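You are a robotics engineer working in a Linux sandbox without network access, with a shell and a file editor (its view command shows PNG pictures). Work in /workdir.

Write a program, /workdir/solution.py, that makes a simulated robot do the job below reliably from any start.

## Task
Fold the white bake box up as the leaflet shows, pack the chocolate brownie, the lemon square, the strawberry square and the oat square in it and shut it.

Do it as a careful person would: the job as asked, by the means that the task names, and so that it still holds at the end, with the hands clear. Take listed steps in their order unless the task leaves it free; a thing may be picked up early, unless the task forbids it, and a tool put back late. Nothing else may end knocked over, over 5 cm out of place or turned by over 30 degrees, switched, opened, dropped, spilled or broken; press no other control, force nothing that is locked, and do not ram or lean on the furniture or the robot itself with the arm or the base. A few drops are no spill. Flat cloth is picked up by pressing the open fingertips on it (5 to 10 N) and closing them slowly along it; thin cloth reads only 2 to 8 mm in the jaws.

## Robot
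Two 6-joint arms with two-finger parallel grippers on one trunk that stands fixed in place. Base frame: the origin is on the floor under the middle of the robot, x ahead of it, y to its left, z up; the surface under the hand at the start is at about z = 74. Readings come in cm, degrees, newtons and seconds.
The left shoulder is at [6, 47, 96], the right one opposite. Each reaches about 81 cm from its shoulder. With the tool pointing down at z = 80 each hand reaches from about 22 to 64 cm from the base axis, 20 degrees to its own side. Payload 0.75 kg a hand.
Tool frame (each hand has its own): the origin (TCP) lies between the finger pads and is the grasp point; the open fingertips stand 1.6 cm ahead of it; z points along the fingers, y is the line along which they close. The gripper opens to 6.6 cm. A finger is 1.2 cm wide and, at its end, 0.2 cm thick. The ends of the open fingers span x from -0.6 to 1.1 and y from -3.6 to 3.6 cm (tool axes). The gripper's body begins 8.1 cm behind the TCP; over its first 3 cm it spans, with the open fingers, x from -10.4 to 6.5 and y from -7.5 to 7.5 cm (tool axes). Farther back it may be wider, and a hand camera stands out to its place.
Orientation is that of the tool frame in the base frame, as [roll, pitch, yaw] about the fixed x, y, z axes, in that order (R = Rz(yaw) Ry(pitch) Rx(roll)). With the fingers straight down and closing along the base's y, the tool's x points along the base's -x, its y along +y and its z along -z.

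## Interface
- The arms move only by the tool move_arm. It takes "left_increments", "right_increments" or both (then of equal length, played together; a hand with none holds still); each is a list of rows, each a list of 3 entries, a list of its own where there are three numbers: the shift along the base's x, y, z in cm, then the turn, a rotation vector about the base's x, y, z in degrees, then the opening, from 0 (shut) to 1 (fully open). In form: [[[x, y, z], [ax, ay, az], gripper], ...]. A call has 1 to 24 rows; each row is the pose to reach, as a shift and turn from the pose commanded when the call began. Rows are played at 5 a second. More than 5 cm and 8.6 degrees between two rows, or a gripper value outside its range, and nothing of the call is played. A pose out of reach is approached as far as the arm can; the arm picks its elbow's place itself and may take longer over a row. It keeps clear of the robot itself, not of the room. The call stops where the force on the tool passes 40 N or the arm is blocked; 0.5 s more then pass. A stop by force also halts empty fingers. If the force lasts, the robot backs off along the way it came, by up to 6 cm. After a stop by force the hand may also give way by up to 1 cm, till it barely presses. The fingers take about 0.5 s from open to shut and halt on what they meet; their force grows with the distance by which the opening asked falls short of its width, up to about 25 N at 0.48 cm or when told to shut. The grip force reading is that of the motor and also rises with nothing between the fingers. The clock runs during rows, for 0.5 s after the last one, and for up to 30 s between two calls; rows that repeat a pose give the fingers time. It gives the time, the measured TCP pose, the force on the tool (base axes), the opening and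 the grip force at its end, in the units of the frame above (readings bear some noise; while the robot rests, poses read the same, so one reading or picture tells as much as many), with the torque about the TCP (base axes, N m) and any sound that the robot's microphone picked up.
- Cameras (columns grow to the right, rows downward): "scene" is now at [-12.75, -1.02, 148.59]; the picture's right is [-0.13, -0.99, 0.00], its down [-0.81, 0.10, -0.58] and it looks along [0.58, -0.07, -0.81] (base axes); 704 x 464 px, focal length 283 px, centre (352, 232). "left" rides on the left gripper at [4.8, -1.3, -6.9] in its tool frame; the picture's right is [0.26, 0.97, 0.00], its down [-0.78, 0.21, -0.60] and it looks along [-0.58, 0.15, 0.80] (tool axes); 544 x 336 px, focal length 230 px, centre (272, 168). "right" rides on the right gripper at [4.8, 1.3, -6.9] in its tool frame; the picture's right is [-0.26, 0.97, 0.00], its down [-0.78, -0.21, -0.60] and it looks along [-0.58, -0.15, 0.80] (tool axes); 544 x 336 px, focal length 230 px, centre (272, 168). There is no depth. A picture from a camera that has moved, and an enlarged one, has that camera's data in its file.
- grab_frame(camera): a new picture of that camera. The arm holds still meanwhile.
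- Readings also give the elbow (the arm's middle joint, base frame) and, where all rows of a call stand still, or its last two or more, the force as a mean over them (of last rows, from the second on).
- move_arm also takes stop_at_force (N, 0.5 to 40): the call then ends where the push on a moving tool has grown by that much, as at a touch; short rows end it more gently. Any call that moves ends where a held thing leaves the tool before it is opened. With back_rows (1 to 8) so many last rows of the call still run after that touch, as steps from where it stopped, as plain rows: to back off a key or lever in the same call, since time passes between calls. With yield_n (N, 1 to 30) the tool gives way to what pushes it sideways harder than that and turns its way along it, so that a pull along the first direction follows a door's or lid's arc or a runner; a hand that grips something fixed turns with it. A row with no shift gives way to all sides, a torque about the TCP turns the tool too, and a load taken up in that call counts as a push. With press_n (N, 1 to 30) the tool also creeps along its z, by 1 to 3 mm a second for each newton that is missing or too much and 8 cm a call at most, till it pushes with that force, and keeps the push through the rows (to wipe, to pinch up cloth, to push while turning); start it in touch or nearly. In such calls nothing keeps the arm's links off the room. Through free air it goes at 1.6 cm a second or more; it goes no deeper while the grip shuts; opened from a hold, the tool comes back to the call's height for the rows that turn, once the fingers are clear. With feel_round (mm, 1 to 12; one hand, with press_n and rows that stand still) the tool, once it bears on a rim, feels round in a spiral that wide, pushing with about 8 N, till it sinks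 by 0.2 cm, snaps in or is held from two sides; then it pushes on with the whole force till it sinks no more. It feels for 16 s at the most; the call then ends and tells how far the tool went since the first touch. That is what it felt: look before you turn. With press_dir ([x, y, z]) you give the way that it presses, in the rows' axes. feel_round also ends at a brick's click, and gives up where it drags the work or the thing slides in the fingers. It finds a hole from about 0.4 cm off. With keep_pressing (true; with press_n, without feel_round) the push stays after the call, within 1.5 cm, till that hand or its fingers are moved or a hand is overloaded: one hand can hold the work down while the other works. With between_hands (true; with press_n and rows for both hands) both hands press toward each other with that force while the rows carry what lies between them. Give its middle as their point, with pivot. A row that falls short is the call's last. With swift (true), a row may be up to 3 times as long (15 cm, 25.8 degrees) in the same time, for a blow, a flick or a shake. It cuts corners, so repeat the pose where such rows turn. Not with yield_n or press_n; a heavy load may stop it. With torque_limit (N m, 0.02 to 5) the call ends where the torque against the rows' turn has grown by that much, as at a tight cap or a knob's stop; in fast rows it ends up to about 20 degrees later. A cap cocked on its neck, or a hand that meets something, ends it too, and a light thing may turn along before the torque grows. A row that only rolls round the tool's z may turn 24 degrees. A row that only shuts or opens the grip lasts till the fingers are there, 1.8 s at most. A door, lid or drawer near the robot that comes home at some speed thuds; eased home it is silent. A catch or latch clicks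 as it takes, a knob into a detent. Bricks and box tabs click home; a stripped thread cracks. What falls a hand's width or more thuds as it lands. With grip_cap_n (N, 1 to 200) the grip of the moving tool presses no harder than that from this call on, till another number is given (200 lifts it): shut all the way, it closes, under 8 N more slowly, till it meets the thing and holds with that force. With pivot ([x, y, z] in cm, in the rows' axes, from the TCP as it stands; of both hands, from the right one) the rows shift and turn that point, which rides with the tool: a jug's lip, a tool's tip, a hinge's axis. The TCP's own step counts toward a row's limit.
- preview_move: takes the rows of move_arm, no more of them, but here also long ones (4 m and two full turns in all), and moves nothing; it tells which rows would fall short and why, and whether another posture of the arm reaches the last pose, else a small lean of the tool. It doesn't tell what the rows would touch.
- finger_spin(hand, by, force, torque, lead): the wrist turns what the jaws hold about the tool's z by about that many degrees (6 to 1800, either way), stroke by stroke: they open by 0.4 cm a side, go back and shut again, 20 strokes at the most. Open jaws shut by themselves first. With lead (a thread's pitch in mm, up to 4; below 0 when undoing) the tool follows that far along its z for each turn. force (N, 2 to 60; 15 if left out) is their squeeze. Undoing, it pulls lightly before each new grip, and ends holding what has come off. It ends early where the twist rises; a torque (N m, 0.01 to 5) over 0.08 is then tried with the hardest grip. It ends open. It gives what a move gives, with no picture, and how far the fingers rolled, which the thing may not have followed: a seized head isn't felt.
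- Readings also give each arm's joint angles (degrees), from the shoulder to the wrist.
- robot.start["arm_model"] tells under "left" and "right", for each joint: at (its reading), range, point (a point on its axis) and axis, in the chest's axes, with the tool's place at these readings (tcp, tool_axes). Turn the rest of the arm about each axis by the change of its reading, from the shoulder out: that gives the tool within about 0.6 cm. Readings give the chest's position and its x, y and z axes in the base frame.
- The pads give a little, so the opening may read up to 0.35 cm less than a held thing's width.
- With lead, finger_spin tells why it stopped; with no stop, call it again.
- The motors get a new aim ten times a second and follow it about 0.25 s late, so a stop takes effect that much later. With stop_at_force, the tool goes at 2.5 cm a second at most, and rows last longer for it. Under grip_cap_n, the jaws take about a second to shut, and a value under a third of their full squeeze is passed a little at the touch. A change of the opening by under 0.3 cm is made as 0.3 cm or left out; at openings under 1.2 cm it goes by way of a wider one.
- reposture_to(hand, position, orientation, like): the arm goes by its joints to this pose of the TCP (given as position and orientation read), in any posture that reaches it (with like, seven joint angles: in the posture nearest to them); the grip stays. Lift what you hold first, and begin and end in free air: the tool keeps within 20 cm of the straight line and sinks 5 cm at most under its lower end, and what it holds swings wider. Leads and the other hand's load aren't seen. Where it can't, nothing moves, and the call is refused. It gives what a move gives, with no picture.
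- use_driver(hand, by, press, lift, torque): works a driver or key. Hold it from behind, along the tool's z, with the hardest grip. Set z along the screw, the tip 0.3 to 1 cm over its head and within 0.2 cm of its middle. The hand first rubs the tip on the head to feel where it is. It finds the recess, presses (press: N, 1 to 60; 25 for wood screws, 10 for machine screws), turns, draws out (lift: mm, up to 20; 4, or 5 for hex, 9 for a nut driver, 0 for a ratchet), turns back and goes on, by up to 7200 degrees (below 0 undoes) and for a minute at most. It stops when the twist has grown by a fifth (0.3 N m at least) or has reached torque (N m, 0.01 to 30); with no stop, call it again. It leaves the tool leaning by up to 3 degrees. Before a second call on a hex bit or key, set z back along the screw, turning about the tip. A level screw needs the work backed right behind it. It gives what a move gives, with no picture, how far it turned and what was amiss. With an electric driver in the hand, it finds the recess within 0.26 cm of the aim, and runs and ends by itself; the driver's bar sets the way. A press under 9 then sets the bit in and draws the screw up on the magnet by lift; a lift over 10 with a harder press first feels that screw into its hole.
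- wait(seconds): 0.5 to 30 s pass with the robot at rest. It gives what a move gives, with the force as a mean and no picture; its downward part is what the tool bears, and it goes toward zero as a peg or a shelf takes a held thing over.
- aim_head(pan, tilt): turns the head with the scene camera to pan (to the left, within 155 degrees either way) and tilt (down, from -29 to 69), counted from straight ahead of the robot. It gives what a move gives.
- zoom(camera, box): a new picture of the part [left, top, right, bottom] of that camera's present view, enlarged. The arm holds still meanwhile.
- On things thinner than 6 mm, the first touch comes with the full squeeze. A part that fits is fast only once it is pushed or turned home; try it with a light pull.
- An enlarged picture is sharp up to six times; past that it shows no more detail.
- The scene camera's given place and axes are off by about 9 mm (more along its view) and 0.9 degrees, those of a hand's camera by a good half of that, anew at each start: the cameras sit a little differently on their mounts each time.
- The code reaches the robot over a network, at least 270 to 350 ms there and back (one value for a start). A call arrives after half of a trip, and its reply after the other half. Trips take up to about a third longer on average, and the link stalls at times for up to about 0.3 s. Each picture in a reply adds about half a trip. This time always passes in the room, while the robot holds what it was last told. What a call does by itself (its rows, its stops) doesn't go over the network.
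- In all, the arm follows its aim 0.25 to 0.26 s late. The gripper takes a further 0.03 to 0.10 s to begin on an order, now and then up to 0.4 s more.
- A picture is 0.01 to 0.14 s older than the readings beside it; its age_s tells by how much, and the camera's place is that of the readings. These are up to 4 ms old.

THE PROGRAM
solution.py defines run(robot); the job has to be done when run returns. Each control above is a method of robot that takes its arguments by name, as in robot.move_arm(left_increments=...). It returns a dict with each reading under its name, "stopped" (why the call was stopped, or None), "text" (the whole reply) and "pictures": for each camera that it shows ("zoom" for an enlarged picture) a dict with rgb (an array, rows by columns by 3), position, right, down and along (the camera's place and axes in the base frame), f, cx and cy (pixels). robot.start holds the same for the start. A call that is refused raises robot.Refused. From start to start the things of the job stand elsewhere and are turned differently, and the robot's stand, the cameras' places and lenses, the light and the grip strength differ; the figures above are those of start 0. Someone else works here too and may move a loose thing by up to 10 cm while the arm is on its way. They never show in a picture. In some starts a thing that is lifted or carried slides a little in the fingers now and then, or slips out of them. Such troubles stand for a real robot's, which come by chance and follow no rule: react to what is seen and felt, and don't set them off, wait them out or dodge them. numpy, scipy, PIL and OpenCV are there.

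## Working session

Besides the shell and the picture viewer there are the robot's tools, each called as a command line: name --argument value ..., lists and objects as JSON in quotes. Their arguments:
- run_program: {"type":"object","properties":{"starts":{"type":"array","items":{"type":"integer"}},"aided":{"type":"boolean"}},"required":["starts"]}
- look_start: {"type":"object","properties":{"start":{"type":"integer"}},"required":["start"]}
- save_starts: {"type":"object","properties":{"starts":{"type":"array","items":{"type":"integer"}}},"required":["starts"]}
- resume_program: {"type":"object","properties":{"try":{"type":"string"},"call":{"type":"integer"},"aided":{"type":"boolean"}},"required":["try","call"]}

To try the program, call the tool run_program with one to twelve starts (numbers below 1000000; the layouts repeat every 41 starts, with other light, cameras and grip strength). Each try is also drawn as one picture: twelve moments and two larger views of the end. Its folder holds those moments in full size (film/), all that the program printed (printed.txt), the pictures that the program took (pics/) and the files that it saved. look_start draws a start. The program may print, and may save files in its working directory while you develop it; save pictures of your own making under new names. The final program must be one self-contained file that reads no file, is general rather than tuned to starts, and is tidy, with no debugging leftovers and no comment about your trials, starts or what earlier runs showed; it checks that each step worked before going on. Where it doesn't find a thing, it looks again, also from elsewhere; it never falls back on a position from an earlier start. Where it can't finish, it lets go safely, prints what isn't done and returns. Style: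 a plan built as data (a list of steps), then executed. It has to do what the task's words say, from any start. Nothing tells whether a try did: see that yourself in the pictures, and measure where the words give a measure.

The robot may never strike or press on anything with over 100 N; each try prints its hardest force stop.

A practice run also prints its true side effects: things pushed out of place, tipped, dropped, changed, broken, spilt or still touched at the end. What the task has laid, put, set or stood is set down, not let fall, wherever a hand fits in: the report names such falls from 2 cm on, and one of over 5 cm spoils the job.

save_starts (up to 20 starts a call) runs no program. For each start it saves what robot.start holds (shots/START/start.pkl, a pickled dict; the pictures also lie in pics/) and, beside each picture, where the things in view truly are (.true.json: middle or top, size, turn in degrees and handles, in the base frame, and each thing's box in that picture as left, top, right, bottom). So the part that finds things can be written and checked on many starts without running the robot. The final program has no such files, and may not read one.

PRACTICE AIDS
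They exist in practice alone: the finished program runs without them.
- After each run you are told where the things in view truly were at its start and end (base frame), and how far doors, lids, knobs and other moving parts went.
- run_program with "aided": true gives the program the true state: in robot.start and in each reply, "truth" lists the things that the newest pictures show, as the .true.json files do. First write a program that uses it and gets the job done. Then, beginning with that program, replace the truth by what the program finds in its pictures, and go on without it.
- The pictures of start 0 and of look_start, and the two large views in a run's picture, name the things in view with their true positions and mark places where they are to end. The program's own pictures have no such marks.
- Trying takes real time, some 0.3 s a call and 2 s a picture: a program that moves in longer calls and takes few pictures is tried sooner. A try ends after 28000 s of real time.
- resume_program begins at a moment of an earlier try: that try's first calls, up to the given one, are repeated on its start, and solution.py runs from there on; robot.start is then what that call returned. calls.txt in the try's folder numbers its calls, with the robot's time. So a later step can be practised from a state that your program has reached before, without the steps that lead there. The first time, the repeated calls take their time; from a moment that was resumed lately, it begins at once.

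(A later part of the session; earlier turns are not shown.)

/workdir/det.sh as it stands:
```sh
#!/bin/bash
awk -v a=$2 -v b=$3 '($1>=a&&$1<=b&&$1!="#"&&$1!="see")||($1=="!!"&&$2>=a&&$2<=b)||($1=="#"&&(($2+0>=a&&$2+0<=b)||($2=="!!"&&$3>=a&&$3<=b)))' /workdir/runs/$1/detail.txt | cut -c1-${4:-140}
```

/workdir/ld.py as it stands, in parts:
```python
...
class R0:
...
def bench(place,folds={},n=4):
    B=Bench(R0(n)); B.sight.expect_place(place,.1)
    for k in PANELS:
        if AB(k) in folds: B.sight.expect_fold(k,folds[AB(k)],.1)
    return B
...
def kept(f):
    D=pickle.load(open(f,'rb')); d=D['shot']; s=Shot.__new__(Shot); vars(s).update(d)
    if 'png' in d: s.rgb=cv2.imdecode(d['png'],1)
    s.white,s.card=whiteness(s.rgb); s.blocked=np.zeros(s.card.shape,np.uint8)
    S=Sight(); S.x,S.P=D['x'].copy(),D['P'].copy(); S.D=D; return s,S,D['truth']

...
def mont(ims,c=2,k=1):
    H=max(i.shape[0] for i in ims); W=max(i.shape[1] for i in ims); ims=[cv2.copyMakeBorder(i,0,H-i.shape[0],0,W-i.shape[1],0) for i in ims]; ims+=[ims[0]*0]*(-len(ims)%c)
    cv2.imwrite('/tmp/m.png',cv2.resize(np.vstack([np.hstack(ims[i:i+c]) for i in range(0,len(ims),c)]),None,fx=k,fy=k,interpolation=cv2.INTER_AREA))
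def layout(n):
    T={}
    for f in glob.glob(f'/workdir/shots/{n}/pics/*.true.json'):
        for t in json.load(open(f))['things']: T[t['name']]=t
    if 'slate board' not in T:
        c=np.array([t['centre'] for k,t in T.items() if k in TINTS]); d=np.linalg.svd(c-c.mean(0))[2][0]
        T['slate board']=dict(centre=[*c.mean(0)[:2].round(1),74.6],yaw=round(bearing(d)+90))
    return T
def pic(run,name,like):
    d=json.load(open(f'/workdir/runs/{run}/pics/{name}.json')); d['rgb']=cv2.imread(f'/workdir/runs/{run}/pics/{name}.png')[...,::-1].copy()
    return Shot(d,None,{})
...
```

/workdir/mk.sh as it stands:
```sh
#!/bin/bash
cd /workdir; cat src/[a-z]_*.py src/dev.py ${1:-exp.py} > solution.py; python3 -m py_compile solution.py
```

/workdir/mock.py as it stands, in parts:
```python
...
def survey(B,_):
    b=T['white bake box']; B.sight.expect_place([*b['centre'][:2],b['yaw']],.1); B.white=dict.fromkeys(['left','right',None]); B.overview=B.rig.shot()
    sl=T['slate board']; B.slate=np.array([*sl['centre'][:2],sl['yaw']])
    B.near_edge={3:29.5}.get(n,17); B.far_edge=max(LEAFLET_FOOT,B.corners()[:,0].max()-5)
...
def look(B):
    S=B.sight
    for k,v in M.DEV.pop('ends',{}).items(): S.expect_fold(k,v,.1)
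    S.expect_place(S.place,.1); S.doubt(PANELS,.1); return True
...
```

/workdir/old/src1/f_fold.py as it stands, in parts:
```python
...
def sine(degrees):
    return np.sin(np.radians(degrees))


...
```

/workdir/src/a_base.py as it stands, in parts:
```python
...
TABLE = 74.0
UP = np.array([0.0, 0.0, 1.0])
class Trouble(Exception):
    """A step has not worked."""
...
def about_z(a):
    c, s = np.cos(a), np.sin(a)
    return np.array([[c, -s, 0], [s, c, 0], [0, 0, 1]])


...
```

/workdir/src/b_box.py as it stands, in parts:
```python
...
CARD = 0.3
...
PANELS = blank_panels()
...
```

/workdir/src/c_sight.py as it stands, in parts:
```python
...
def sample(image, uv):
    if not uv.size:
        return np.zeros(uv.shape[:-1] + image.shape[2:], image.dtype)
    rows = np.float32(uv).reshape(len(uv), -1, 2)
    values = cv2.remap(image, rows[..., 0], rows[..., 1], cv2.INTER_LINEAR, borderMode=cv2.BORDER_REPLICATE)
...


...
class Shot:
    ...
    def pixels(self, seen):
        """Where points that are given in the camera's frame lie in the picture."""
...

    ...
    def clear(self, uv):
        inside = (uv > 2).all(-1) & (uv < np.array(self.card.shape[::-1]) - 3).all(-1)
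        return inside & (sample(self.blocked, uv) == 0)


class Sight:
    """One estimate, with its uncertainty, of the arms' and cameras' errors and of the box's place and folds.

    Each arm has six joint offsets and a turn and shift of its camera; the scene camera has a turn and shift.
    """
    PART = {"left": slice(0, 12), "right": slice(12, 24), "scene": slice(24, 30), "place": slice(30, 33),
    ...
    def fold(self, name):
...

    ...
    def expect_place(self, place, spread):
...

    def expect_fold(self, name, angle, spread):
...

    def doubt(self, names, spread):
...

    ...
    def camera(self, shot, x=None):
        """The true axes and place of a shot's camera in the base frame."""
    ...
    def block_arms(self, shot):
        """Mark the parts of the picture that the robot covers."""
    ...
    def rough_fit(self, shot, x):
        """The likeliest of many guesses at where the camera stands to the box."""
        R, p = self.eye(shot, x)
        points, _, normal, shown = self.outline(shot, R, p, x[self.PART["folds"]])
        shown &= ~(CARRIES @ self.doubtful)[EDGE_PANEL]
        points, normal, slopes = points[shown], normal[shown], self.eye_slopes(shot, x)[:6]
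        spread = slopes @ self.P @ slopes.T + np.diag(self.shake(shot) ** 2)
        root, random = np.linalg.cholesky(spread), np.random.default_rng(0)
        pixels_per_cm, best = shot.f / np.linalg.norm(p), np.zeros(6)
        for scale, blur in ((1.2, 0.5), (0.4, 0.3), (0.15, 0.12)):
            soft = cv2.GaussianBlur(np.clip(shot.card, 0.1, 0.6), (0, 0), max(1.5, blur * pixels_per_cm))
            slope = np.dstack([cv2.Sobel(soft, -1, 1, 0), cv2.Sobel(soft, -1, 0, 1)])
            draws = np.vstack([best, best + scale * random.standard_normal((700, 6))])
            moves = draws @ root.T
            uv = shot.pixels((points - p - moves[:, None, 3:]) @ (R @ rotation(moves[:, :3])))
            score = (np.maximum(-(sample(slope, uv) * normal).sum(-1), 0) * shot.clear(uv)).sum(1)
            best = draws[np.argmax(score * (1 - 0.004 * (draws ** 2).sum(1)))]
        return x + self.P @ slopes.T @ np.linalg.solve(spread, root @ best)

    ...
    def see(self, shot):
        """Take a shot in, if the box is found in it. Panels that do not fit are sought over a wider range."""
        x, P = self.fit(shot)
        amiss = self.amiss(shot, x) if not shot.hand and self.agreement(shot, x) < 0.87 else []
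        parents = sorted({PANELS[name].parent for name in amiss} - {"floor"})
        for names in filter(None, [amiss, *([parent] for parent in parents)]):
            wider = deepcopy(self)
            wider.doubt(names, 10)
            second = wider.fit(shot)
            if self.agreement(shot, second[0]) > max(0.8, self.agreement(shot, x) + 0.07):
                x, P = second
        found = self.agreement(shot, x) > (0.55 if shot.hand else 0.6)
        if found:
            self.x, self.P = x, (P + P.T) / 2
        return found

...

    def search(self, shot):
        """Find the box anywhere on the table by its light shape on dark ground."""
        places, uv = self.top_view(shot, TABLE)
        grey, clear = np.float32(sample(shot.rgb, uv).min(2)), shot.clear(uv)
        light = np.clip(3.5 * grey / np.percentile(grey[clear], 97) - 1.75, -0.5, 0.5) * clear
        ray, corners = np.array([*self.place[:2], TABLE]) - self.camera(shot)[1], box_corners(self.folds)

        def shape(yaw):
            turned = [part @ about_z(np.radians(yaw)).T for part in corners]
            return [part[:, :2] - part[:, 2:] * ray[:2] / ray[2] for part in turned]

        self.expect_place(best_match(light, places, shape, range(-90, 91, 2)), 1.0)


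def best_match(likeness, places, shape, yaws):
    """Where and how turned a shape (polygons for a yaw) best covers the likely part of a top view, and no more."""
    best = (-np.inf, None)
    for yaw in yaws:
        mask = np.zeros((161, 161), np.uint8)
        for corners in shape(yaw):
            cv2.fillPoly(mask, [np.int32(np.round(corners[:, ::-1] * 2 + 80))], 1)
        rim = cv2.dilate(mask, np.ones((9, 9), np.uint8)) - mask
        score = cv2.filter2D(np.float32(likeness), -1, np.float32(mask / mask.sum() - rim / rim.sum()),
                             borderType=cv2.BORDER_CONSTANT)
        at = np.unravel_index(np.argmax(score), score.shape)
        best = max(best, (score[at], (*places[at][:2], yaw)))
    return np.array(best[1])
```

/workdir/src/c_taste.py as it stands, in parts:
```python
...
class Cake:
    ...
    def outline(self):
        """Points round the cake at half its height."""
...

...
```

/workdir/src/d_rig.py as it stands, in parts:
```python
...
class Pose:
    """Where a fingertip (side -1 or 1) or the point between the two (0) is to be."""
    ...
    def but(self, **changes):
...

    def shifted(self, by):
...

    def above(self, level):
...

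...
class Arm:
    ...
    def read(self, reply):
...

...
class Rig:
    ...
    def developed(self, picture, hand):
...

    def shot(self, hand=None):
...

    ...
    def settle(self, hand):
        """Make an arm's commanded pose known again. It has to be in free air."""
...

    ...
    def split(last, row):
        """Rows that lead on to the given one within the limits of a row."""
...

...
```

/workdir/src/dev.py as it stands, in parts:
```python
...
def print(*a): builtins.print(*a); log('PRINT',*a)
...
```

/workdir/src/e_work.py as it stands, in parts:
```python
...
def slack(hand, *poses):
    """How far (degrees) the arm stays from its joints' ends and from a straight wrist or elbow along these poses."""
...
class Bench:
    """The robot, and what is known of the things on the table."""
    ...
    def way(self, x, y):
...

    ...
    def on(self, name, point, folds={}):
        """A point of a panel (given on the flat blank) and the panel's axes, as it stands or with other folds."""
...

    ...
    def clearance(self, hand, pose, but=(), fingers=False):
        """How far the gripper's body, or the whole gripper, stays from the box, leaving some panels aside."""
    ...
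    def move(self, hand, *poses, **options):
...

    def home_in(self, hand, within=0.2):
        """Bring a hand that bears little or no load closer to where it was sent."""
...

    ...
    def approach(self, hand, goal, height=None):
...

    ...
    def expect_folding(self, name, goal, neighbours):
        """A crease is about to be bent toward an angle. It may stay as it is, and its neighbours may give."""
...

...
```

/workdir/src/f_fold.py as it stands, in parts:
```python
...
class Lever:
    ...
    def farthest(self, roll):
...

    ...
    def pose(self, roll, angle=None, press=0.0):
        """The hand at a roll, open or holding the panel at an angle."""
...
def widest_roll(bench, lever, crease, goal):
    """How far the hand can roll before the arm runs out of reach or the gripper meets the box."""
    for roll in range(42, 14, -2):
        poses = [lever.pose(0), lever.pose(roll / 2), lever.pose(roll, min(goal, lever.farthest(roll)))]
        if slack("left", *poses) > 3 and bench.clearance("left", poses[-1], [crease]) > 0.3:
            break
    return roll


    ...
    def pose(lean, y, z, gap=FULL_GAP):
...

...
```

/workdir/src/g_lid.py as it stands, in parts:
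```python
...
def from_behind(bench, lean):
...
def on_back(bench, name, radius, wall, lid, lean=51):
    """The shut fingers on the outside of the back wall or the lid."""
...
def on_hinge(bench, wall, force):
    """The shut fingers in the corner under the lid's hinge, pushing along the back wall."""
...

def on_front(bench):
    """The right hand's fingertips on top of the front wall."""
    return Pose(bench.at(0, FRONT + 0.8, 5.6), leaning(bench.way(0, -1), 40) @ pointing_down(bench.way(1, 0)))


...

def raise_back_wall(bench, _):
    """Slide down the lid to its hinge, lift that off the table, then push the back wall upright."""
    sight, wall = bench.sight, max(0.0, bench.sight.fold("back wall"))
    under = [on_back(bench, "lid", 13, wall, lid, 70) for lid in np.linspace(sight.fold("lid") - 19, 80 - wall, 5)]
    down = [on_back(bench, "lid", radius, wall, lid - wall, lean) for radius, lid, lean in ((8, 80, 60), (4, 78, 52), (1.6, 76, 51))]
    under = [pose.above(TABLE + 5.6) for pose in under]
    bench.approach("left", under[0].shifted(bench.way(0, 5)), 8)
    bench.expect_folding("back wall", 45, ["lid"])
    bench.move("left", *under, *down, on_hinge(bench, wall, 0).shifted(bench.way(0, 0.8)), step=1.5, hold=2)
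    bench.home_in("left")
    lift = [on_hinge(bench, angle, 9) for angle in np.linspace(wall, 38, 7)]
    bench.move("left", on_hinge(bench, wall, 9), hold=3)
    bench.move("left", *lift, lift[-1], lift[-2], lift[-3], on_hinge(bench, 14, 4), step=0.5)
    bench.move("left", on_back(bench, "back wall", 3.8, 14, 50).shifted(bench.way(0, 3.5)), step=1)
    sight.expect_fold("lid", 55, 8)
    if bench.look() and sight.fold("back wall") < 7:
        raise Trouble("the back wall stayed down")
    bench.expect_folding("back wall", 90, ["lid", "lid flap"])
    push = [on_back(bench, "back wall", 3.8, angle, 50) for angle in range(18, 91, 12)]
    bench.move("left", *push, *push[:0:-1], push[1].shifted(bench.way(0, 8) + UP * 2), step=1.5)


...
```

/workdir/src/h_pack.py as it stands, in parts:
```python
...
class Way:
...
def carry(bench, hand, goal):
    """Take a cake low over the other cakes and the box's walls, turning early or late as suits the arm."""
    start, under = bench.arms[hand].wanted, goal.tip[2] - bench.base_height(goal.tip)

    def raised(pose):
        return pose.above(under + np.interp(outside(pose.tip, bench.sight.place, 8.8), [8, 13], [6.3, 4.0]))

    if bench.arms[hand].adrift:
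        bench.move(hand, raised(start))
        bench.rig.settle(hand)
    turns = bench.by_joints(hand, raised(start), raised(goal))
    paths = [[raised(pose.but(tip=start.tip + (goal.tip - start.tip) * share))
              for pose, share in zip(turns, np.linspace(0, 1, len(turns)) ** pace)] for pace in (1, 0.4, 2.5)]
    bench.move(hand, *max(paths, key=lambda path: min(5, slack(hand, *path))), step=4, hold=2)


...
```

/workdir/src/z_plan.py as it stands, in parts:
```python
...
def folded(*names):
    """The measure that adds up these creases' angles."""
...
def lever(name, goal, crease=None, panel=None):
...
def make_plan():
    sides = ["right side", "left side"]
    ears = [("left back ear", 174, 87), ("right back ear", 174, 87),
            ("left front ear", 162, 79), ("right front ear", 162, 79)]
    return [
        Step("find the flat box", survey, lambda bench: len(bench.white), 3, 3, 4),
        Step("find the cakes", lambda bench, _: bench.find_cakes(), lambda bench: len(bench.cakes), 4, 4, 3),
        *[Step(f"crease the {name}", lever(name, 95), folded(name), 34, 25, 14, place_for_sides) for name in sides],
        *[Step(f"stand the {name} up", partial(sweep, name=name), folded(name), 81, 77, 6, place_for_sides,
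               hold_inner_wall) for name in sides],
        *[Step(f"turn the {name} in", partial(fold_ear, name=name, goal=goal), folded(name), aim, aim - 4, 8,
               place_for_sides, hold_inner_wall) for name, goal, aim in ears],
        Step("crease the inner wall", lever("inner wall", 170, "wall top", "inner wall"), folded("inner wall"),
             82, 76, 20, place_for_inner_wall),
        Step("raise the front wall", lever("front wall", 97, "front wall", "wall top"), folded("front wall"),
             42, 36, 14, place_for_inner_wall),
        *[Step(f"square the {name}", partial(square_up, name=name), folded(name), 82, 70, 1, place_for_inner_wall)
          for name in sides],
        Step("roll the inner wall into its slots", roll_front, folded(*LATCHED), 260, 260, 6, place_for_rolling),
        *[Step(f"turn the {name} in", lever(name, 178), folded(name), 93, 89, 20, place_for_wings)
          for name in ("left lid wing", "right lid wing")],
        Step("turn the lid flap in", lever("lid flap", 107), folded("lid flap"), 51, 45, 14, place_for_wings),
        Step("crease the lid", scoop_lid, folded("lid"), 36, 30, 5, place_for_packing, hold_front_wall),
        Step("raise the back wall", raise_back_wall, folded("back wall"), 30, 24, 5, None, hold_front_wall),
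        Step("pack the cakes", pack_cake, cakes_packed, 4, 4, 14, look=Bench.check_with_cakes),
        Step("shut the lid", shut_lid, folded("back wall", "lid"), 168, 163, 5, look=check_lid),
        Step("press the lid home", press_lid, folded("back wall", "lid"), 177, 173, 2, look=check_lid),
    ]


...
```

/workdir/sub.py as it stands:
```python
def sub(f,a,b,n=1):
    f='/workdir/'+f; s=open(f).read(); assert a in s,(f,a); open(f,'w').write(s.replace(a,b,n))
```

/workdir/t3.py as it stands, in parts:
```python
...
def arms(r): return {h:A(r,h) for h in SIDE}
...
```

```bash
cd /workdir; cat > e.py <<'E'
from sub import sub
sub('src/f_fold.py','''    """How far the hand can roll before the arm runs out of reach or the gripper meets the box."""
    for roll in range(42, 14, -2):
        poses = [lever.pose(0), lever.pose(roll / 2), lever.pose(roll, min(goal, lever.farthest(roll)))]
        if slack("left", *poses) > 3 and bench.clearance("left", poses[-1], [crease]) > 0.3:
''','''    """How far the hand can roll before its pad leaves the edge, its reach ends or the gripper meets the box."""
    for roll in range(42, 14, -2):
        poses = [lever.pose(0), lever.pose(roll / 2), lever.pose(roll, min(goal, lever.farthest(roll)))]
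        on_pad = lever.length * sine(lever.SLIDES) - lever.inset * sine(roll)
        if on_pad > 0.8 and slack("left", *poses) > 3 and bench.clearance("left", poses[-1], [crease]) > 0.3:
''')
sub('src/c_sight.py','''        for names in filter(None, [amiss, *([parent] for parent in parents)]):
            wider = deepcopy(self)
            wider.doubt(names, 10)
''','''        for names, spread in [(amiss, 10), *(([parent], 10) for parent in parents), (amiss, 35)] if amiss else []:
            wider = deepcopy(self)
            wider.doubt(names, spread)
''')
sub('src/z_plan.py','''folded("inner wall"),
             82, 76, 20, place_for_inner_wall),''','''
             folded("wall top", "inner wall"), 83, 77, 40, place_for_inner_wall),''')
sub('src/z_plan.py','''"wall top", "inner wall"), 
''','''"wall top", "inner wall"),
''')
E
python3 e.py; ./mk.sh; grep -n -A1 '"crease the inner wall"' src/z_plan.py; sed -n '/== 18/,$p' runs/098_start6/log.txt | cut -c1-170;  ./det.sh 098_start6 915 930 130; ls runs/098_start6/keep | tail -12; sed -n '/== 20/,$p' runs/098_start16/log.txt | cut -c1-170 | tail -14;  ls runs/098_start16/keep | tail -12
```

```text
42:        Step("crease the inner wall", lever("inner wall", 170, "wall top", "inner wall"),
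43-             folded("wall top", "inner wall"), 83, 77, 40, place_for_inner_wall),
== 18 crease the lid call 886 t2173
  895 see 0.95 at 33.1,4.8,5 box 0.5,-0.0,0.3 llw=100(96)
  904 see 0.96 at 32.0,4.4,3 box 0.5,-0.1,0.6 llw=100(96)
  917 see 0.95  box 0.5,-0.0,0.4 wt=82(79) lid=38 ls=92(89) lfe=88(91) rfe=87(91)
== 19 raise the back wall call 917 t2265
  927 see 0.94  box 0.5,-0.1,0.5 wt=82(79) bw=13 lid=52 lfe=88(91) llw=100(96) rfe=87(91)
  930 SEE FAILED  box 1.3,-11.9,-0.5 bw=30(8) ls=92(89) rs=86(89)
  936 SEE FAILED at 36.0,-9.5,88 box -2.7,1.9,-85.0
  947 SEE FAILED at 35.5,12.0,88 box -2.2,-19.6,-85.0
PRINT Stopped at 'raise the back wall': the box was not found. Not done: raise the back wall; pack the cakes; shut the lid; press the lid home.
end call 947 t2350
915 scoop_lid L -0.2,29.1,12.2 e -0.2,0.0,-0.1 w0.00 g12 F-1,-1,-3 box 0.5,-0.1,0.6 lfe=91 lid=38 rfe=91 lf=59
916 travel L -5.0,54.0,26.9 e -0.2,0.0,-0.1 w6.60 g0 F0,-0,-3 box 0.5,-0.1,0.6 
#   917 see 0.95  box 0.5,-0.0,0.4 wt=82(79) lid=38 ls=92(89) lfe=88(91) rfe=87(91)
919 travel L -0.4,31.5,5.7 e -0.4,0.0,0.1 w0.00 g10 F-1,-1,1 box 0.5,-0.0,0.4 
922 raise_back_wall L -0.0,15.0,0.6 e -0.0,0.2,-0.1 w0.00 g10 F-1,1,2 box 0.5,-0.0,0.4 bw=3 lid=70
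923 home_in L 0.0,14.9,0.7 e 0.0,0.2,0.0 w0.00 g11 F-1,1,-3 box 0.5,-0.0,0.4 bw=4
924 raise_back_wall L 0.1,13.7,1.0 e 0.1,-0.2,0.3 w0.00 g11 F-2,7,0 box 0.5,-0.0,0.4 bw=5 lid=74
925 raise_back_wall L -0.1,13.5,2.1 e -0.1,-0.1,0.3 w0.00 g11 F1,-1,1 box 0.5,-0.1,0.4 bw=18 lid=60
926 raise_back_wall L -0.1,16.4,0.7 e -0.1,0.1,-0.1 w0.00 g11 F1,0,1 box 0.5,-0.1,0.4 bw=12 lid=53
#   927 see 0.94  box 0.5,-0.1,0.5 wt=82(79) bw=13 lid=52 lfe=88(91) llw=100(96) rfe=87(91)
928 raise_back_wall L 0.1,20.6,3.1 e 0.1,0.1,-0.0 w0.00 g10 F2,-1,-3 box 1.3,-11.9,-0.5 bw=8 lfe=90 wt=80 rfe=90
929 travel L -4.9,53.9,27.0 e -0.2,-0.2,-0.0 w6.60 g0 F1,-0,-2 box 1.3,-11.9,-0.5 
#   930 SEE FAILED  box 1.3,-11.9,-0.5 bw=30(8) ls=92(89) rs=86(89)
0858_see.pkl
0866_see.pkl
0886_see.pkl
0895_see.pkl
0904_see.pkl
0917_see.pkl
0927_see.pkl
0930_see.pkl
0936_see.pkl
0939_left.pkl
0943_right.pkl
0947_see.pkl
  !! 1075 right hand out of reach, approached as far as the arm can: row 23 (row 23: the arm is stretched; short by 1.1 
PRINT pack the cakes: a move ended early (out of reach)
  1080 see 0.96  box 0.3,0.1,0.1
  cakes cho 54.3,-2.4,24 f0.46 (0.3,0.1) lem 47.0,-6.4,19 f0.87 (0.4,0.1) str 39.2,-8.9,25 f0.66 (0.4,0.1) oat 32.0,-12.9,21 f0.87 (0.4,0.1) slate [ 42.5  -8.  114. ] edg
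  1114 see 0.97  box 0.3,0.1,-0.1
  cakes cho 2.8,-2.9,2 f0.77 (0.5,0.1) lem 47.0,-6.4,19 f0.88 (0.4,0.1) str 39.2,-8.9,25 f0.67 (0.4,0.1) oat 32.0,-12.9,21 f0.88 (0.4,0.1) slate [ 43.   -7.5 114. ] edge 
  1146 see 0.97  box 0.3,0.1,-0.1
  cakes cho 2.8,-2.9,2 f0.78 (0.5,0.1) lem -2.4,-2.9,2 f0.74 (0.4,0.0) str 39.2,-8.9,25 f0.66 (0.4,0.1) oat 32.0,-12.9,21 f0.87 (0.4,0.1) slate [ 43.   -7.5 114. ] edge 1
PRINT pack the cakes: the box has been moved
  1192 SEE FAILED  box -3.6,8.8,10.9
  1195 SEE FAILED at 68.0,13.5,78 box -39.8,2.9,-65.0
  1206 SEE FAILED at 66.0,17.0,58 box -37.8,-0.6,-45.0
PRINT Stopped at 'pack the cakes': the box was not found. Not done: pack the cakes; shut the lid; press the lid home.
end call 1206 t2801
1071_see.pkl
1080_see.pkl
1086_cakes.pkl
1114_see.pkl
1120_cakes.pkl
1146_see.pkl
1152_cakes.pkl
1192_see.pkl
1195_see.pkl
1198_left.pkl
1202_right.pkl
1206_see.pkl
```

```bash
cd /workdir; for r in 098_start1 098_start3 098_start5 098_start8 098_start14 098_start16 098_start6 089_start12 088_start18; do echo $r; grep "bear_down R" runs/$r/detail.txt | tail -1 | cut -c1-100; grep -A9 "== 19" runs/$r/detail.txt | grep "raise_back\|see" | tail -4| cut -c1-120;  grep "raise_back" runs/$r/detail.txt | tail -1 | cut -c1-120; done
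```

```text
098_start1
720 bear_down R -0.1,-8.1,5.3 e -0.1,-0.2,-0.2 w6.60 g0 F-1,-2,16 box 0.3,0.4,0.9 
735 raise_back_wall L -0.5,13.6,1.9 e -0.4,-0.1,0.0 w0.00 g26 F-2,-0,3 box 0.3,0.3,0.1 lfe=91 rfe=91 bw=21 lid=57
736 raise_back_wall L -0.4,16.2,0.5 e -0.4,-0.0,-0.2 w0.00 g26 F-2,-0,3 box 0.3,0.3,0.1 bw=16 lid=49
#   737 see 0.95  box 0.3,0.3,0.1 fw=86(90) wt=84(80) bw=14 lid=51(49) lfe=87(91) rfe=87(91)
738 raise_back_wall L -0.2,20.4,3.2 e -0.2,-0.1,0.1 w0.00 g26 F-1,-1,-4 box 0.4,0.3,0.1 bw=33 lid=46
738 raise_back_wall L -0.2,20.4,3.2 e -0.2,-0.1,0.1 w0.00 g26 F-1,-1,-4 box 0.4,0.3,0.1 bw=33 lid=46
098_start3
721 bear_down R -0.2,-8.2,5.3 e -0.2,-0.4,-0.2 w6.57 g0 F-0,-2,14 box -0.6,-0.1,0.4 
735 raise_back_wall L -0.1,16.3,0.7 e -0.1,0.1,-0.0 w0.00 g5 F-1,-0,2 box -0.6,-0.2,0.6 bw=16 lid=48
#   736 see 0.94  box -0.6,-0.1,0.6 wt=83(88) iw=97(91) bw=14(16) lid=51(48) lfe=86(90) rfe=87(90)
737 raise_back_wall L -0.1,20.3,3.3 e -0.1,-0.1,0.1 w0.00 g5 F-1,-1,-3 box -0.6,-0.1,0.6 bw=33 lid=46
#   739 see 0.95  box -0.5,-0.1,0.2 wt=83(88) iw=97(91) bw=32 lid=48 lfe=87(90) rfe=87(90)
737 raise_back_wall L -0.1,20.3,3.3 e -0.1,-0.1,0.1 w0.00 g5 F-1,-1,-3 box -0.6,-0.1,0.6 bw=33 lid=46
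098_start5
782 bear_down R -0.1,-8.1,5.4 e -0.1,-0.2,-0.2 w6.58 g1 F-3,-1,20 box -0.2,-0.1,-0.1 rfe=90 lfe=90
797 raise_back_wall L -0.1,16.2,0.8 e -0.1,-0.0,0.1 w0.00 g11 F1,-0,2 box -0.1,-0.1,0.1 bw=13 lid=53
#   798 see 0.98  box -0.1,-0.1,0.1 bw=13 lid=53 lfe=87(91) rfe=87(91)
799 raise_back_wall L -0.1,20.4,3.3 e -0.1,-0.0,0.1 w0.00 g12 F3,-1,-3 box -0.0,-0.4,0.1 bw=31 lid=46
#   801 see 0.97  box -0.2,-0.1,0.4 bw=30 lid=47 lfe=87(91) rfe=87(91)
799 raise_back_wall L -0.1,20.4,3.3 e -0.1,-0.0,0.1 w0.00 g12 F3,-1,-3 box -0.0,-0.4,0.1 bw=31 lid=46
098_start8
742 bear_down R -0.2,-7.9,5.4 e -0.2,-0.1,-0.2 w6.54 g0 F-2,-0,17 box 0.4,-0.0,-0.7 
771 raise_back_wall L -0.1,16.0,0.8 e -0.1,-0.2,0.1 w0.00 g26 F0,-1,2 box 0.4,-0.1,0.1 bw=15 lid=52
#   772 see 0.98  box 0.4,-0.1,0.0 wt=83(90) iw=97(89) bw=14 lid=53 lfe=86(90) rfe=87(90)
773 raise_back_wall L -0.1,20.4,3.1 e -0.1,-0.0,-0.0 w0.00 g26 F2,-1,-4 box 0.5,-0.4,0.0 bw=32 lid=44
#   775 see 0.98  box 0.4,-0.0,0.2 wt=83(90) iw=97(89) bw=31 lid=46 lfe=86(90) rfe=87(90)
773 raise_back_wall L -0.1,20.4,3.1 e -0.1,-0.0,-0.0 w0.00 g26 F2,-1,-4 box 0.5,-0.4,0.0 bw=32 lid=44
098_start14
857 bear_down R -0.3,-8.0,5.3 e -0.2,-0.2,-0.3 w6.50 g0 F-3,-4,17 box -0.7,0.3,0.3 
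871 raise_back_wall L -0.1,16.1,0.8 e -0.0,-0.2,0.1 w0.00 g4 F-2,-1,3 box -0.7,0.3,0.8 bw=15 lid=50
#   872 see 0.76  box -0.7,0.3,0.7 bw=12(15) lid=54(50) lfe=87(91) rfe=86(91)
873 raise_back_wall L -0.2,20.3,3.1 e -0.1,-0.2,-0.1 w0.00 g4 F-1,-1,-4 box -0.7,0.3,0.7 bw=35 lid=48
#   875 see 0.80  box -0.7,0.4,0.3 bw=34 lid=50 lfe=87(91) rfe=86(91)
873 raise_back_wall L -0.2,20.3,3.1 e -0.1,-0.2,-0.1 w0.00 g4 F-1,-1,-4 box -0.7,0.3,0.7 bw=35 lid=48
098_start16
1051 bear_down R 0.1,-7.8,5.5 e 0.1,0.0,-0.1 w6.61 g0 F-2,-2,15 box 0.3,0.1,0.3 rfe=91 lfe=91
1066 raise_back_wall L -0.2,13.8,1.9 e -0.2,0.1,0.1 w0.00 g18 F0,0,2 box 0.3,0.1,0.5 fw=90 bw=16 lid=62
1067 raise_back_wall L -0.3,16.6,0.7 e -0.3,0.3,0.1 w0.00 g19 F1,-0,2 box 0.3,0.1,0.5 bw=13 lid=52
#   1068 see 0.96  box 0.3,0.1,0.5 bw=13 lid=52 lfe=86(91) rfe=85(91)
1069 raise_back_wall L -0.1,20.7,3.5 e -0.1,0.3,0.3 w0.00 g18 F2,-1,-4 box 0.4,-0.0,-0.5 fw=91 bw=32 lid=44
1069 raise_back_wall L -0.1,20.7,3.5 e -0.1,0.3,0.3 w0.00 g18 F2,-1,-4 box 0.4,-0.0,-0.5 fw=91 bw=32 lid=44
098_start6
909 bear_down R -0.2,-7.9,5.5 e -0.2,-0.0,-0.1 w6.60 g0 F-2,-0,14 box 0.5,-0.1,0.6 
925 raise_back_wall L -0.1,13.5,2.1 e -0.1,-0.1,0.3 w0.00 g11 F1,-1,1 box 0.5,-0.1,0.4 bw=18 lid=60
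926 raise_back_wall L -0.1,16.4,0.7 e -0.1,0.1,-0.1 w0.00 g11 F1,0,1 box 0.5,-0.1,0.4 bw=12 lid=53
#   927 see 0.94  box 0.5,-0.1,0.5 wt=82(79) bw=13 lid=52 lfe=88(91) llw=100(96) rfe=87(91)
928 raise_back_wall L 0.1,20.6,3.1 e 0.1,0.1,-0.0 w0.00 g10 F2,-1,-3 box 1.3,-11.9,-0.5 bw=8 lfe=90 wt=80 rfe=90
928 raise_back_wall L 0.1,20.6,3.1 e 0.1,0.1,-0.0 w0.00 g10 F2,-1,-3 box 1.3,-11.9,-0.5 bw=8 lfe=90 wt=80 rfe=90
089_start12
838 bear_down R -0.2,-8.1,5.3 e -0.2,-0.2,-0.3 w6.57 g0 F-1,-2,13 box 0.2,0.5,0.8 lfe=91 rfe=91
848 raise_back_wall L -0.1,20.3,3.1 e -0.1,-0.1,-0.1 w0.00 g10 F2,-2,-4 box 0.3,0.3,0.8 lfe=91 rfe=91 bw=33 lid=47
088_start18
863 bear_down R -0.1,-7.9,5.5 e -0.1,-0.1,-0.1 w6.59 g0 F-2,-3,16 box -0.2,0.0,-0.3 
878 raise_back_wall L -0.3,13.6,1.9 e -0.3,-0.1,0.1 w0.00 g1 F-1,1,3 box -0.3,0.0,-0.2 bw=20 lid=59
879 raise_back_wall L -0.3,16.2,0.6 e -0.3,-0.0,-0.1 w0.00 g1 F3,-1,1 box -0.3,0.0,-0.2 bw=14 lid=51
#   880 see 0.98  box -0.3,0.0,-0.2 wt=84(80) bw=13 lid=53 lfe=87(91) rfe=87(91)
881 raise_back_wall L -0.1,20.4,3.2 e -0.1,-0.0,0.1 w0.00 g2 F2,-1,-4 box -0.2,-0.1,-0.2 bw=34 lid=46
881 raise_back_wall L -0.1,20.4,3.2 e -0.1,-0.0,0.1 w0.00 g2 F2,-1,-4 box -0.2,-0.1,-0.2 bw=34 lid=46
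```

```bash
cd /workdir; ls runs/098_start6/ runs/098_start6/film; grep -n "^ *92[6-9]\|^ *93[0-3]" runs/098_start6/calls.txt | cut -c1-200; ./det.sh 098_start6 930 934 130; cat > t23.py <<'E'
exec(open('/workdir/ld.py').read())
ims=[]
for f in ['098_start6/keep/0927_see','098_start6/keep/0930_see','098_start6/keep/0936_see','098_start16/keep/1192_see']:
    s,S,T=kept('/workdir/runs/'+f+'.pkl'); ims.append(s.rgb[...,::-1])
mont(ims,2,0.7)
E
python3 t23.py
```

```text
runs/098_start6/:
calls.txt
ck
detail.txt
film
film.png
keep
log.txt
pics
printed.txt
solution.py

runs/098_start6/film:
00_0s.png
01_50s.png
02_140s.png
03_202s.png
04_409s.png
05_626s.png
06_870s.png
07_1080s.png
08_1480s.png
09_1826s.png
10_2310s.png
11_2341s.png
926:926 2284.3 s move_arm
927:927 2284.7 s zoom
928:928 2290.7 s move_arm
929:929 2295.5 s move_arm
930:930 2295.8 s zoom
931:931 2302.0 s move_arm
932:932 2307.7 s move_arm
933:933 2308.7 s move_arm
#   930 SEE FAILED  box 1.3,-11.9,-0.5 bw=30(8) ls=92(89) rs=86(89)
931 withdraw R 0.1,-11.1,11.2 e 0.1,-0.1,-0.2 w6.60 g0 F3,3,-2 box 1.3,-11.9,-0.5 
933 travel R -11.8,-61.7,27.0 e 0.0,0.0,-0.0 w6.60 g0 F3,-2,2 box 1.3,-11.9,-0.5 lf=58
```

View /tmp/m.png

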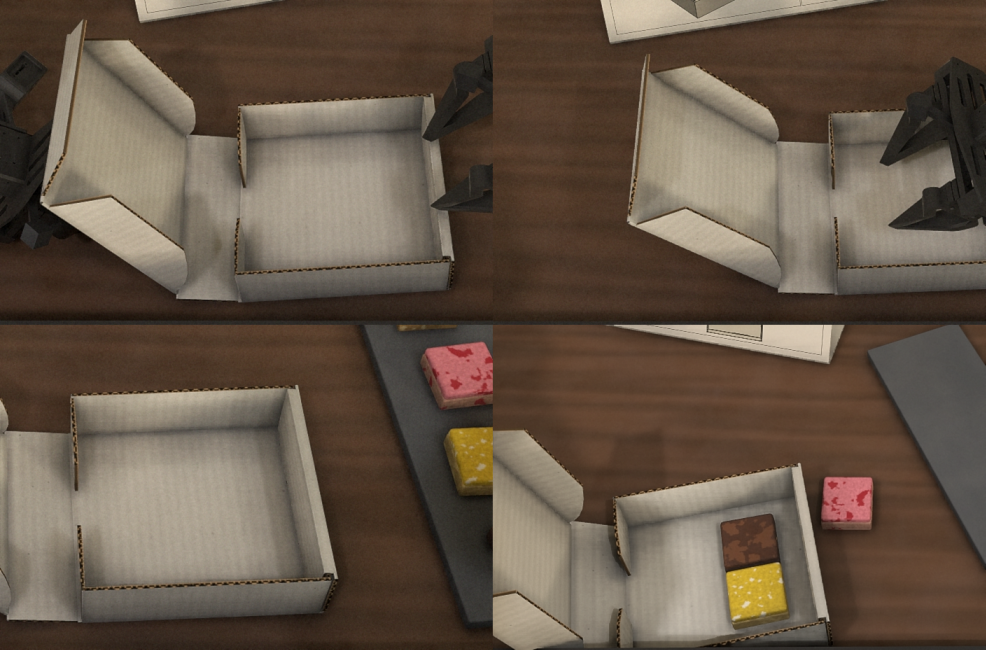

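```bash
cd /workdir; grep -n "best_match\|top_view\|def coloured\|coloured(\|top_tint" src/*.py; cat > e.py <<'E'
from sub import sub
sub('src/c_sight.py','''        return inside & (sample(self.blocked, uv) == 0)
''','''        return inside & (sample(self.blocked, uv) == 0)

    def edge_scorer(self, blur):
        """A function that tells, for each row of pixels, how steeply the card ends there along given normals."""
        soft = cv2.GaussianBlur(np.clip(self.card, 0.1, 0.6), (0, 0), max(1.5, blur))
        slope = np.dstack([cv2.Sobel(soft, -1, 1, 0), cv2.Sobel(soft, -1, 0, 1)])
        return lambda uv, normal: (np.maximum(-(sample(slope, uv) * normal).sum(-1), 0) * self.clear(uv)).sum(1)
''')
sub('src/c_sight.py','''            soft = cv2.GaussianBlur(np.clip(shot.card, 0.1, 0.6), (0, 0), max(1.5, blur * pixels_per_cm))
            slope = np.dstack([cv2.Sobel(soft, -1, 1, 0), cv2.Sobel(soft, -1, 0, 1)])
''','')
sub('src/c_sight.py','''            score = (np.maximum(-(sample(slope, uv) * normal).sum(-1), 0) * shot.clear(uv)).sum(1)
''','''            score = shot.edge_scorer(blur * pixels_per_cm)(uv, normal)
''')
s=open('src/c_sight.py').read()
a=s.index('    def search(self, shot):'); b=s.index('def best_match')
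s=s[:a]+'''    def search(self, shot):
        """Find the box anywhere on the table by its outline."""
        (R, p), places = self.camera(shot), np.mgrid[18:60, -25:50, TABLE:TABLE + 1].reshape(3, -1, 1).transpose(1, 2, 0)
        middle, best = places.mean((0, 1)), (-np.inf, None)
        scorer = shot.edge_scorer(0.6 * shot.f / np.linalg.norm(p - middle))
        for yaw in range(-90, 91, 3):
            box = about_z(np.radians(yaw))
            points, _, normal, shown = self.outline(shot, box.T @ R, (p - middle) @ box, self.folds)
            score = scorer(shot.pixels((points[shown][::2] @ box.T + places - p) @ R), normal[shown][::2])
            best = max(best, (score.max(), (*places[np.argmax(score), 0, :2], yaw)))
        self.expect_place(best[1], 1.0)


'''+s[b:]
open('src/c_sight.py','w').write(s)
E
python3 e.py; ./mk.sh; ls runs/098_start6/pics | tail -12 | tr '\n' ' '; ls runs/098_start16/pics | tail -14 | tr '\n' ' '; sed -n '/^def find_slate/,/^def /p' src/c_taste.py
```

```text
src/c_sight.py:302:    def top_view(self, shot, height, x_range=(10, 90), y_range=(-70, 90)):
src/c_sight.py:311:        places, uv = self.top_view(shot, TABLE)
src/c_sight.py:320:        self.expect_place(best_match(light, places, shape, range(-90, 91, 2)), 1.0)
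src/c_sight.py:323:def best_match(likeness, places, shape, yaws):
src/c_taste.py:92:def top_tint(sight, shot, white, cake):
src/c_taste.py:98:def coloured(seen):
src/c_taste.py:104:    if coloured(seen):
src/c_taste.py:110:    places, uv = sight.top_view(shot, TABLE + 2.7, (near_edge, 80), (-62, 50))
src/c_taste.py:125:    places, uv = sight.top_view(shot, TABLE + SLATE_HEIGHT, (near_edge, 80), (-62, 30))
src/c_taste.py:131:    return best_match(likeness, places, lambda yaw: [placed(rectangle(-SLATE_HALF, SLATE_HALF), [0, 0, yaw])],
src/c_taste.py:137:    places, uv = sight.top_view(shot, TABLE, (17, max(within, 22)), (0, 36))
src/e_work.py:300:        if plain and abs(cake.middle - middle).max() < 3.2 and kind_of(top_tint(self.sight, shot, white, cake)) == name:
src/g_lid.py:180:    return coloured(tint(sample(shot.rgb, shot.pixels((points - p) @ R)), bench.white[None])).mean() < 0.35
975_zoom.json 975_zoom.png 979_zoom.json 979_zoom.png 986_zoom.json 986_zoom.png 989_zoom.json 989_zoom.png 996_zoom.json 996_zoom.png 999_zoom.json 999_zoom.png 970_zoom.json 970_zoom.png 978_zoom.json 978_zoom.png 981_zoom.json 981_zoom.png 987_zoom.json 987_zoom.png 989_zoom.json 989_zoom.png 997_zoom.json 997_zoom.png 999_zoom.json 999_zoom.png def find_slate(sight, shot, white, near_edge, spots):
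    """The place of the grey board; spots with a cake count for it."""
    places, uv = sight.top_view(shot, TABLE + SLATE_HEIGHT, (near_edge, 80), (-62, 30))
    rgb = sample(shot.rgb, uv) / white
    card = 2 * rgb[..., 2] - rgb[..., 0]
    likeness = (np.clip(card / 0.1 - 0.8, 0, 1) - np.clip(card / 0.15 - 4.2, 0, 1) - 0.4) * shot.clear(uv)
    for spot in spots:
        likeness[np.linalg.norm((places - spot)[..., :2], axis=2) < 2.5] = 2.5
    return best_match(likeness, places, lambda yaw: [placed(rectangle(-SLATE_HALF, SLATE_HALF), [0, 0, yaw])],
                      range(0, 180, 2))


def find_table_edge(sight, shot, within):
```

```bash
cd /workdir; cat > t24.py <<'E'
exec(open('/workdir/ld.py').read())
import time
def err(S,T): b=T['box'] if 'box' in T else T['white bake box']; return np.r_[b['centre'][:2],b['yaw']]-S.place
bad=0
for n in range(20):
    B=Bench(R0(n)); s=B.rig.developed(B.rig.robot.start['pictures']['scene'],None); t=time.time(); B.sight.search(s); e=err(B.sight,layout(n))
    print(n,np.round(e),end='; ')
print('t',time.time()-t)
for f in sorted(glob.glob('/workdir/runs/098_*/keep/*cakes.pkl'))[1::3]+sorted(glob.glob('/workdir/runs/098_start6/keep/09[34]*t.pkl'))+sorted(glob.glob('/workdir/runs/098_start16/keep/1[12][90]*t.pkl')):
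    s,S,T=kept(f); S.block_arms(s); S.search(s); print(f[18:].replace('keep/',''),np.round(err(S,T)),end='; ')
for run,k in(('098_start6','0936'),('098_start16','1195')):
    s,S,T=kept(f'/workdir/runs/{run}/keep/{k}_see.pkl')
    for name in sorted(glob.glob(f'/workdir/runs/{run}/pics/*scene.json'),key=lambda f:int(f.split('/')[-1].split('_')[0]))[-2:]:
        w=pic(run,name.split('/')[-1][:-5],s); S.block_arms(w); S.search(w); print('\n',run,name[-15:],np.round(err(S,T)),end='')
E
python3 t24.py
```

```text
0 [3. 1. 1.]; 1 [ 1.  1. -1.]; 2 [ 1. -0.  0.]; 3 [-0. -0. -1.]; 4 [ 0.  2. -1.]; 5 [ 0. -1.  0.]; 6 [-1.  2.  0.]; 7 [-1.  1.  2.]; 8 [-1.  1.  1.]; 9 [-1. -2.  1.]; 10 [-1. -1. -1.]; 11 [-0.  2. -1.]; 12 [-0.  0.  0.]; 13 [-2.  0.  0.]; 14 [2. 2. 0.]; 15 [-0. -1. -2.]; 16 [-1. -3. -1.]; 17 [-1. -0.  1.]; 18 [ 2. -4.  1.]; 19 [ 1. -1.  2.]; t 4.937360048294067
start1/0773_cakes.pkl [0. 0. 3.]; start1/0870_cakes.pkl [0. 0. 0.]; start14/0936_cakes.pkl [-0.  0.  0.]; start16/0070_cakes.pkl [ 0.  0. -1.]; start16/1152_cakes.pkl [ 0. -0. -1.]; start3/0771_cakes.pkl [-1. -0.  0.]; start3/0875_cakes.pkl [-0. -0.  0.]; start5/0072_cakes.pkl [-1. -0.  0.]; start5/0892_cakes.pkl [-0. -0.  3.]; start8/0071_cakes.pkl [ 0. -0. -2.]; start8/0863_cakes.pkl [ 0. -0.  2.]; start6/0939_left.pkl [-26. -26.  75.]; start6/0943_right.pkl [-15.   6.  69.]; start16/1198_left.pkl [-31.   8.  34.]; start16/1202_right.pkl [ 2. 32. 64.]; 
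 098_start6 1004_scene.json [0. 0. 0.]
 098_start6 1015_scene.json [0. 0. 0.]
 098_start16 1264_scene.json [0. 0. 1.]
 098_start16 1275_scene.json [0. 0. 1.]
```

```bash
cd /workdir; cat > e.py <<'E'
from sub import sub
sub('src/g_lid.py','''def on_front(bench):''','''def under_hinge(bench, wall, depth, force):
    """The shut fingers with the lid's hinge lying on them at a height over their tips."""
    hinge, axes = bench.on("back wall", PANELS["lid"].crease - UP * CARD / 2, {"back wall": wall})
    return Pose(hinge - depth * UP - bench.way(0, 0.5 * depth - 0.2), from_behind(bench, 47), 0.0, push=-force * axes[:, 1])


def on_front(bench):''')
sub('src/g_lid.py','''def raise_back_wall(bench, _):
    """Slide down the lid to its hinge, lift that off the table, then push the back wall upright."""
    sight, wall = bench.sight, max(0.0, bench.sight.fold("back wall"))
    under = [on_back(bench, "lid", 13, wall, lid, 70) for lid in np.linspace(sight.fold("lid") - 19, 80 - wall, 5)]
    down = [on_back(bench, "lid", radius, wall, lid - wall, lean) for radius, lid, lean in ((8, 80, 60), (4, 78, 52), (1.6, 76, 51))]
    under = [pose.above(TABLE + 5.6) for pose in under]
    bench.approach("left", under[0].shifted(bench.way(0, 5)), 8)
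    bench.expect_folding("back wall", 45, ["lid"])
    bench.move("left", *under, *down, on_hinge(bench, wall, 0).shifted(bench.way(0, 0.8)), step=1.5, hold=2)
    bench.home_in("left")
    lift = [on_hinge(bench, angle, 9) for angle in np.linspace(wall, 38, 7)]
    bench.move("left", on_hinge(bench, wall, 9), hold=3)
    bench.move("left", *lift, lift[-1], lift[-2], lift[-3], on_hinge(bench, 14, 4), step=0.5)
    bench.move("left", on_back(bench, "back wall", 3.8, 14, 50).shifted(bench.way(0, 3.5)), step=1)
    sight.expect_fold("lid", 55, 8)
    if bench.look() and sight.fold("back wall") < 7:
        raise Trouble("the back wall stayed down")
    bench.expect_folding("back wall", 90, ["lid", "lid flap"])
    push = [on_back(bench, "back wall", 3.8, angle, 50) for angle in range(18, 91, 12)]
    bench.move("left", *push, *push[:0:-1], push[1].shifted(bench.way(0, 8) + UP * 2), step=1.5)
''','''def lift_hinge(bench):
    """Slide down the lid to its hinge and lift that off the table."""
    wall, lid = max(0.0, bench.sight.fold("back wall")), bench.sight.fold("lid")
    under = [on_back(bench, "lid", 13, wall, angle, 70).above(TABLE + 5.6) for angle in np.linspace(lid - 19, 80 - wall, 5)]
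    down = [on_back(bench, "lid", radius, wall, slope - wall, lean)
            for radius, slope, lean in ((8, 80, 60), (4, 78, 52), (1.6, 76, 51))]
    bench.approach("left", under[0].shifted(bench.way(0, 5)), 8)
    bench.expect_folding("back wall", 45, ["lid"])
    bench.move("left", *under, *down, on_hinge(bench, wall, 0).shifted(bench.way(0, 0.8)), step=1.5, hold=2)
    bench.home_in("left")
    lift = [on_hinge(bench, angle, 9) for angle in np.linspace(wall, 42, 7)]
    bench.move("left", on_hinge(bench, wall, 9), hold=3)
    bench.move("left", *lift, lift[-1], lift[-2], lift[-3], on_hinge(bench, 14, 4), step=0.5)
    bench.move("left", under_hinge(bench, 14, 0.6, 0).shifted(bench.way(0, 3)), step=1)
    bench.sight.expect_fold("lid", 55, 8)


def raise_back_wall(bench, _):
    """Once the hinge is off the table, get under it and push the back wall upright."""
    lift_hinge(bench)
    if not bench.look() or bench.sight.fold("back wall") < 9:
        raise Trouble("the back wall stayed down")
    wall = bench.sight.fold("back wall")
    depth = min(1.4, PANELS["back wall"].length * sine(wall))
    lift = [under_hinge(bench, angle, depth, 6) for angle in np.linspace(wall, 48, 6)]
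    push = [on_back(bench, "back wall", 3.8, angle, 50) for angle in (30, 42, 54, 66, 78, 90)]
    bench.expect_folding("back wall", 90, ["lid", "lid flap"])
    bench.move("left", lift[0].shifted(bench.way(0, 2)).but(push=np.zeros(3)), lift[0], step=0.6, hold=2)
    bench.move("left", *lift[1:], *push[2:], step=0.7)
    bench.move("left", *push[::-1], push[0].shifted(bench.way(0, 8) + UP * 2), step=1.5)
''')
sub('src/h_pack.py','[6.3, 4.0]','[7.2, 4.6]')
sub('src/h_pack.py','''    if bench.arms[hand].adrift:
        bench.move(hand, raised(start))
        bench.rig.settle(hand)
''','''    bench.move(hand, raised(start), step=2, hold=2)
    bench.rig.settle(hand)
    bench.home_in(hand, 0.4)
''')
sub('src/h_pack.py','slack(hand, *path))), step=4, hold=2)','slack(hand, *path))), step=2.5, hold=2)')
E
python3 e.py; ./mk.sh; ./det.sh 098_start16 1152 1192 130
```

```text
1153 travel L -5.9,51.0,28.0 e 0.1,0.3,0.3 w6.58 g0 F2,1,-0 box 0.3,0.1,-0.1 
1156 travel L 7.0,-16.9,8.0 e 0.1,0.1,-0.8 w6.58 g0 F1,-1,2 box 0.3,0.1,-0.1 
1158 take_cake L 7.3,-16.5,3.6 e 0.4,0.4,-0.7 w6.58 g0 F-0,-2,1 box 0.3,0.1,-0.1 
1159 home_in L 7.0,-16.8,4.0 e 0.1,0.2,-0.2 w6.58 g0 F2,-4,-2 box 0.3,0.1,-0.1 
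1160 home_in L 6.9,-17.0,4.1 e -0.0,-0.0,-0.2 w6.58 g0 F-2,4,1 box 0.3,0.1,-0.1 
1162 take_cake L 6.8,-16.9,1.4 e -0.1,0.1,-0.4 w6.58 g0 F-1,2,6 box 0.3,0.1,-0.1 
1163 home_in L 7.1,-16.9,1.5 e 0.2,0.1,-0.4 w6.58 g0 F-1,-2,10 box 0.3,0.1,-0.1 
1164 home_in L 7.0,-16.6,1.5 e 0.1,0.4,-0.4 w6.58 g0 F6,-9,-3 box 0.3,0.1,-0.1 
1165 home_in L 6.8,-16.5,1.5 e -0.0,0.5,-0.4 w6.61 g1 F-2,5,4 box 0.3,0.1,-0.1 
1166 take_cake L 6.8,-16.5,1.5 e -0.1,0.5,-0.4 w5.60 g0 F-2,7,4 box 0.3,0.1,-0.1 
1167 take_cake L 6.8,-16.5,1.5 e -0.1,0.5,-0.4 w4.58 g2 F-3,8,4 box 0.3,0.1,-0.1 
  !! 1168 stopped in row 3 (left hand): the held thing left the tool; the commanded pose is now the measured one
1171 take_cake L 6.7,-16.8,3.5 e -0.2,0.2,0.2 w4.30 g2 F0,2,-2 box 0.3,0.1,-0.1 
1172 carry L 3.5,3.5,6.3 e 0.2,0.3,-0.5 w4.27 g0 F1,-3,-1 box -3.7,8.8,10.9 bw=33
1175 carry L 7.2,-16.8,5.8 e 0.3,0.2,-0.9 w4.27 g0 F-4,7,1 box -3.7,8.8,10.9 
1176 home_in L 6.9,-16.7,5.8 e 0.0,0.3,-0.9 w4.27 g0 F5,-8,-2 box -3.7,8.8,10.9 
1177 home_in L 6.7,-16.9,6.7 e -0.1,0.0,0.0 w4.27 g0 F1,-2,-2 box -3.7,8.8,10.9 
1179 lay_cake L 6.7,-16.9,2.9 e -0.2,0.1,-1.1 w4.27 g0 F2,-2,2 box -3.7,8.8,10.9 
1180 home_in L 7.3,-16.7,3.4 e 0.4,0.3,-0.6 w4.27 g0 F-1,0,-2 box -3.7,8.8,10.9 
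1181 home_in L 7.2,-16.9,4.0 e 0.3,0.1,0.0 w4.27 g0 F5,-8,-2 box -3.7,8.8,10.9 
1182 home_in L 6.9,-17.1,4.0 e 0.0,-0.1,0.0 w4.27 g0 F4,-5,-2 box -3.7,8.8,10.9 
1183 lay_cake L 6.7,-16.9,1.5 e -0.1,0.1,-0.2 w4.27 g0 F1,0,10 box -3.7,8.8,10.9 
1184 home_in L 6.9,-17.0,1.5 e -0.0,-0.0,-0.2 w4.23 g0 F-6,7,8 box -3.7,8.8,10.9 
1185 home_in L 7.1,-16.8,1.5 e 0.3,0.2,-0.2 w4.27 g0 F-1,0,0 box -3.6,8.8,10.9 
1186 home_in L 7.2,-16.7,1.5 e 0.3,0.3,-0.2 w4.23 g0 F-2,6,4 box -3.6,8.8,10.9 
1187 lay_cake L 7.2,-16.7,1.5 e 0.3,0.3,-0.2 w5.46 g0 F-0,1,0 box -3.6,8.8,10.9 
1188 lay_cake L 6.8,-17.0,8.5 e -0.1,-0.0,0.0 w5.46 g0 F0,-1,-2 box -3.6,8.8,10.9 
1189 withdraw L 6.5,-14.9,14.5 e 0.2,0.5,-0.7 w6.47 g0 F4,-7,-0 box -3.6,8.8,10.9 
1191 travel L -6.2,50.5,26.5 e -0.2,-0.1,-0.5 w6.47 g0 F3,1,2 box -3.6,8.8,10.9 bw=32
#   1192 SEE FAILED  box -3.6,8.8,10.9
```

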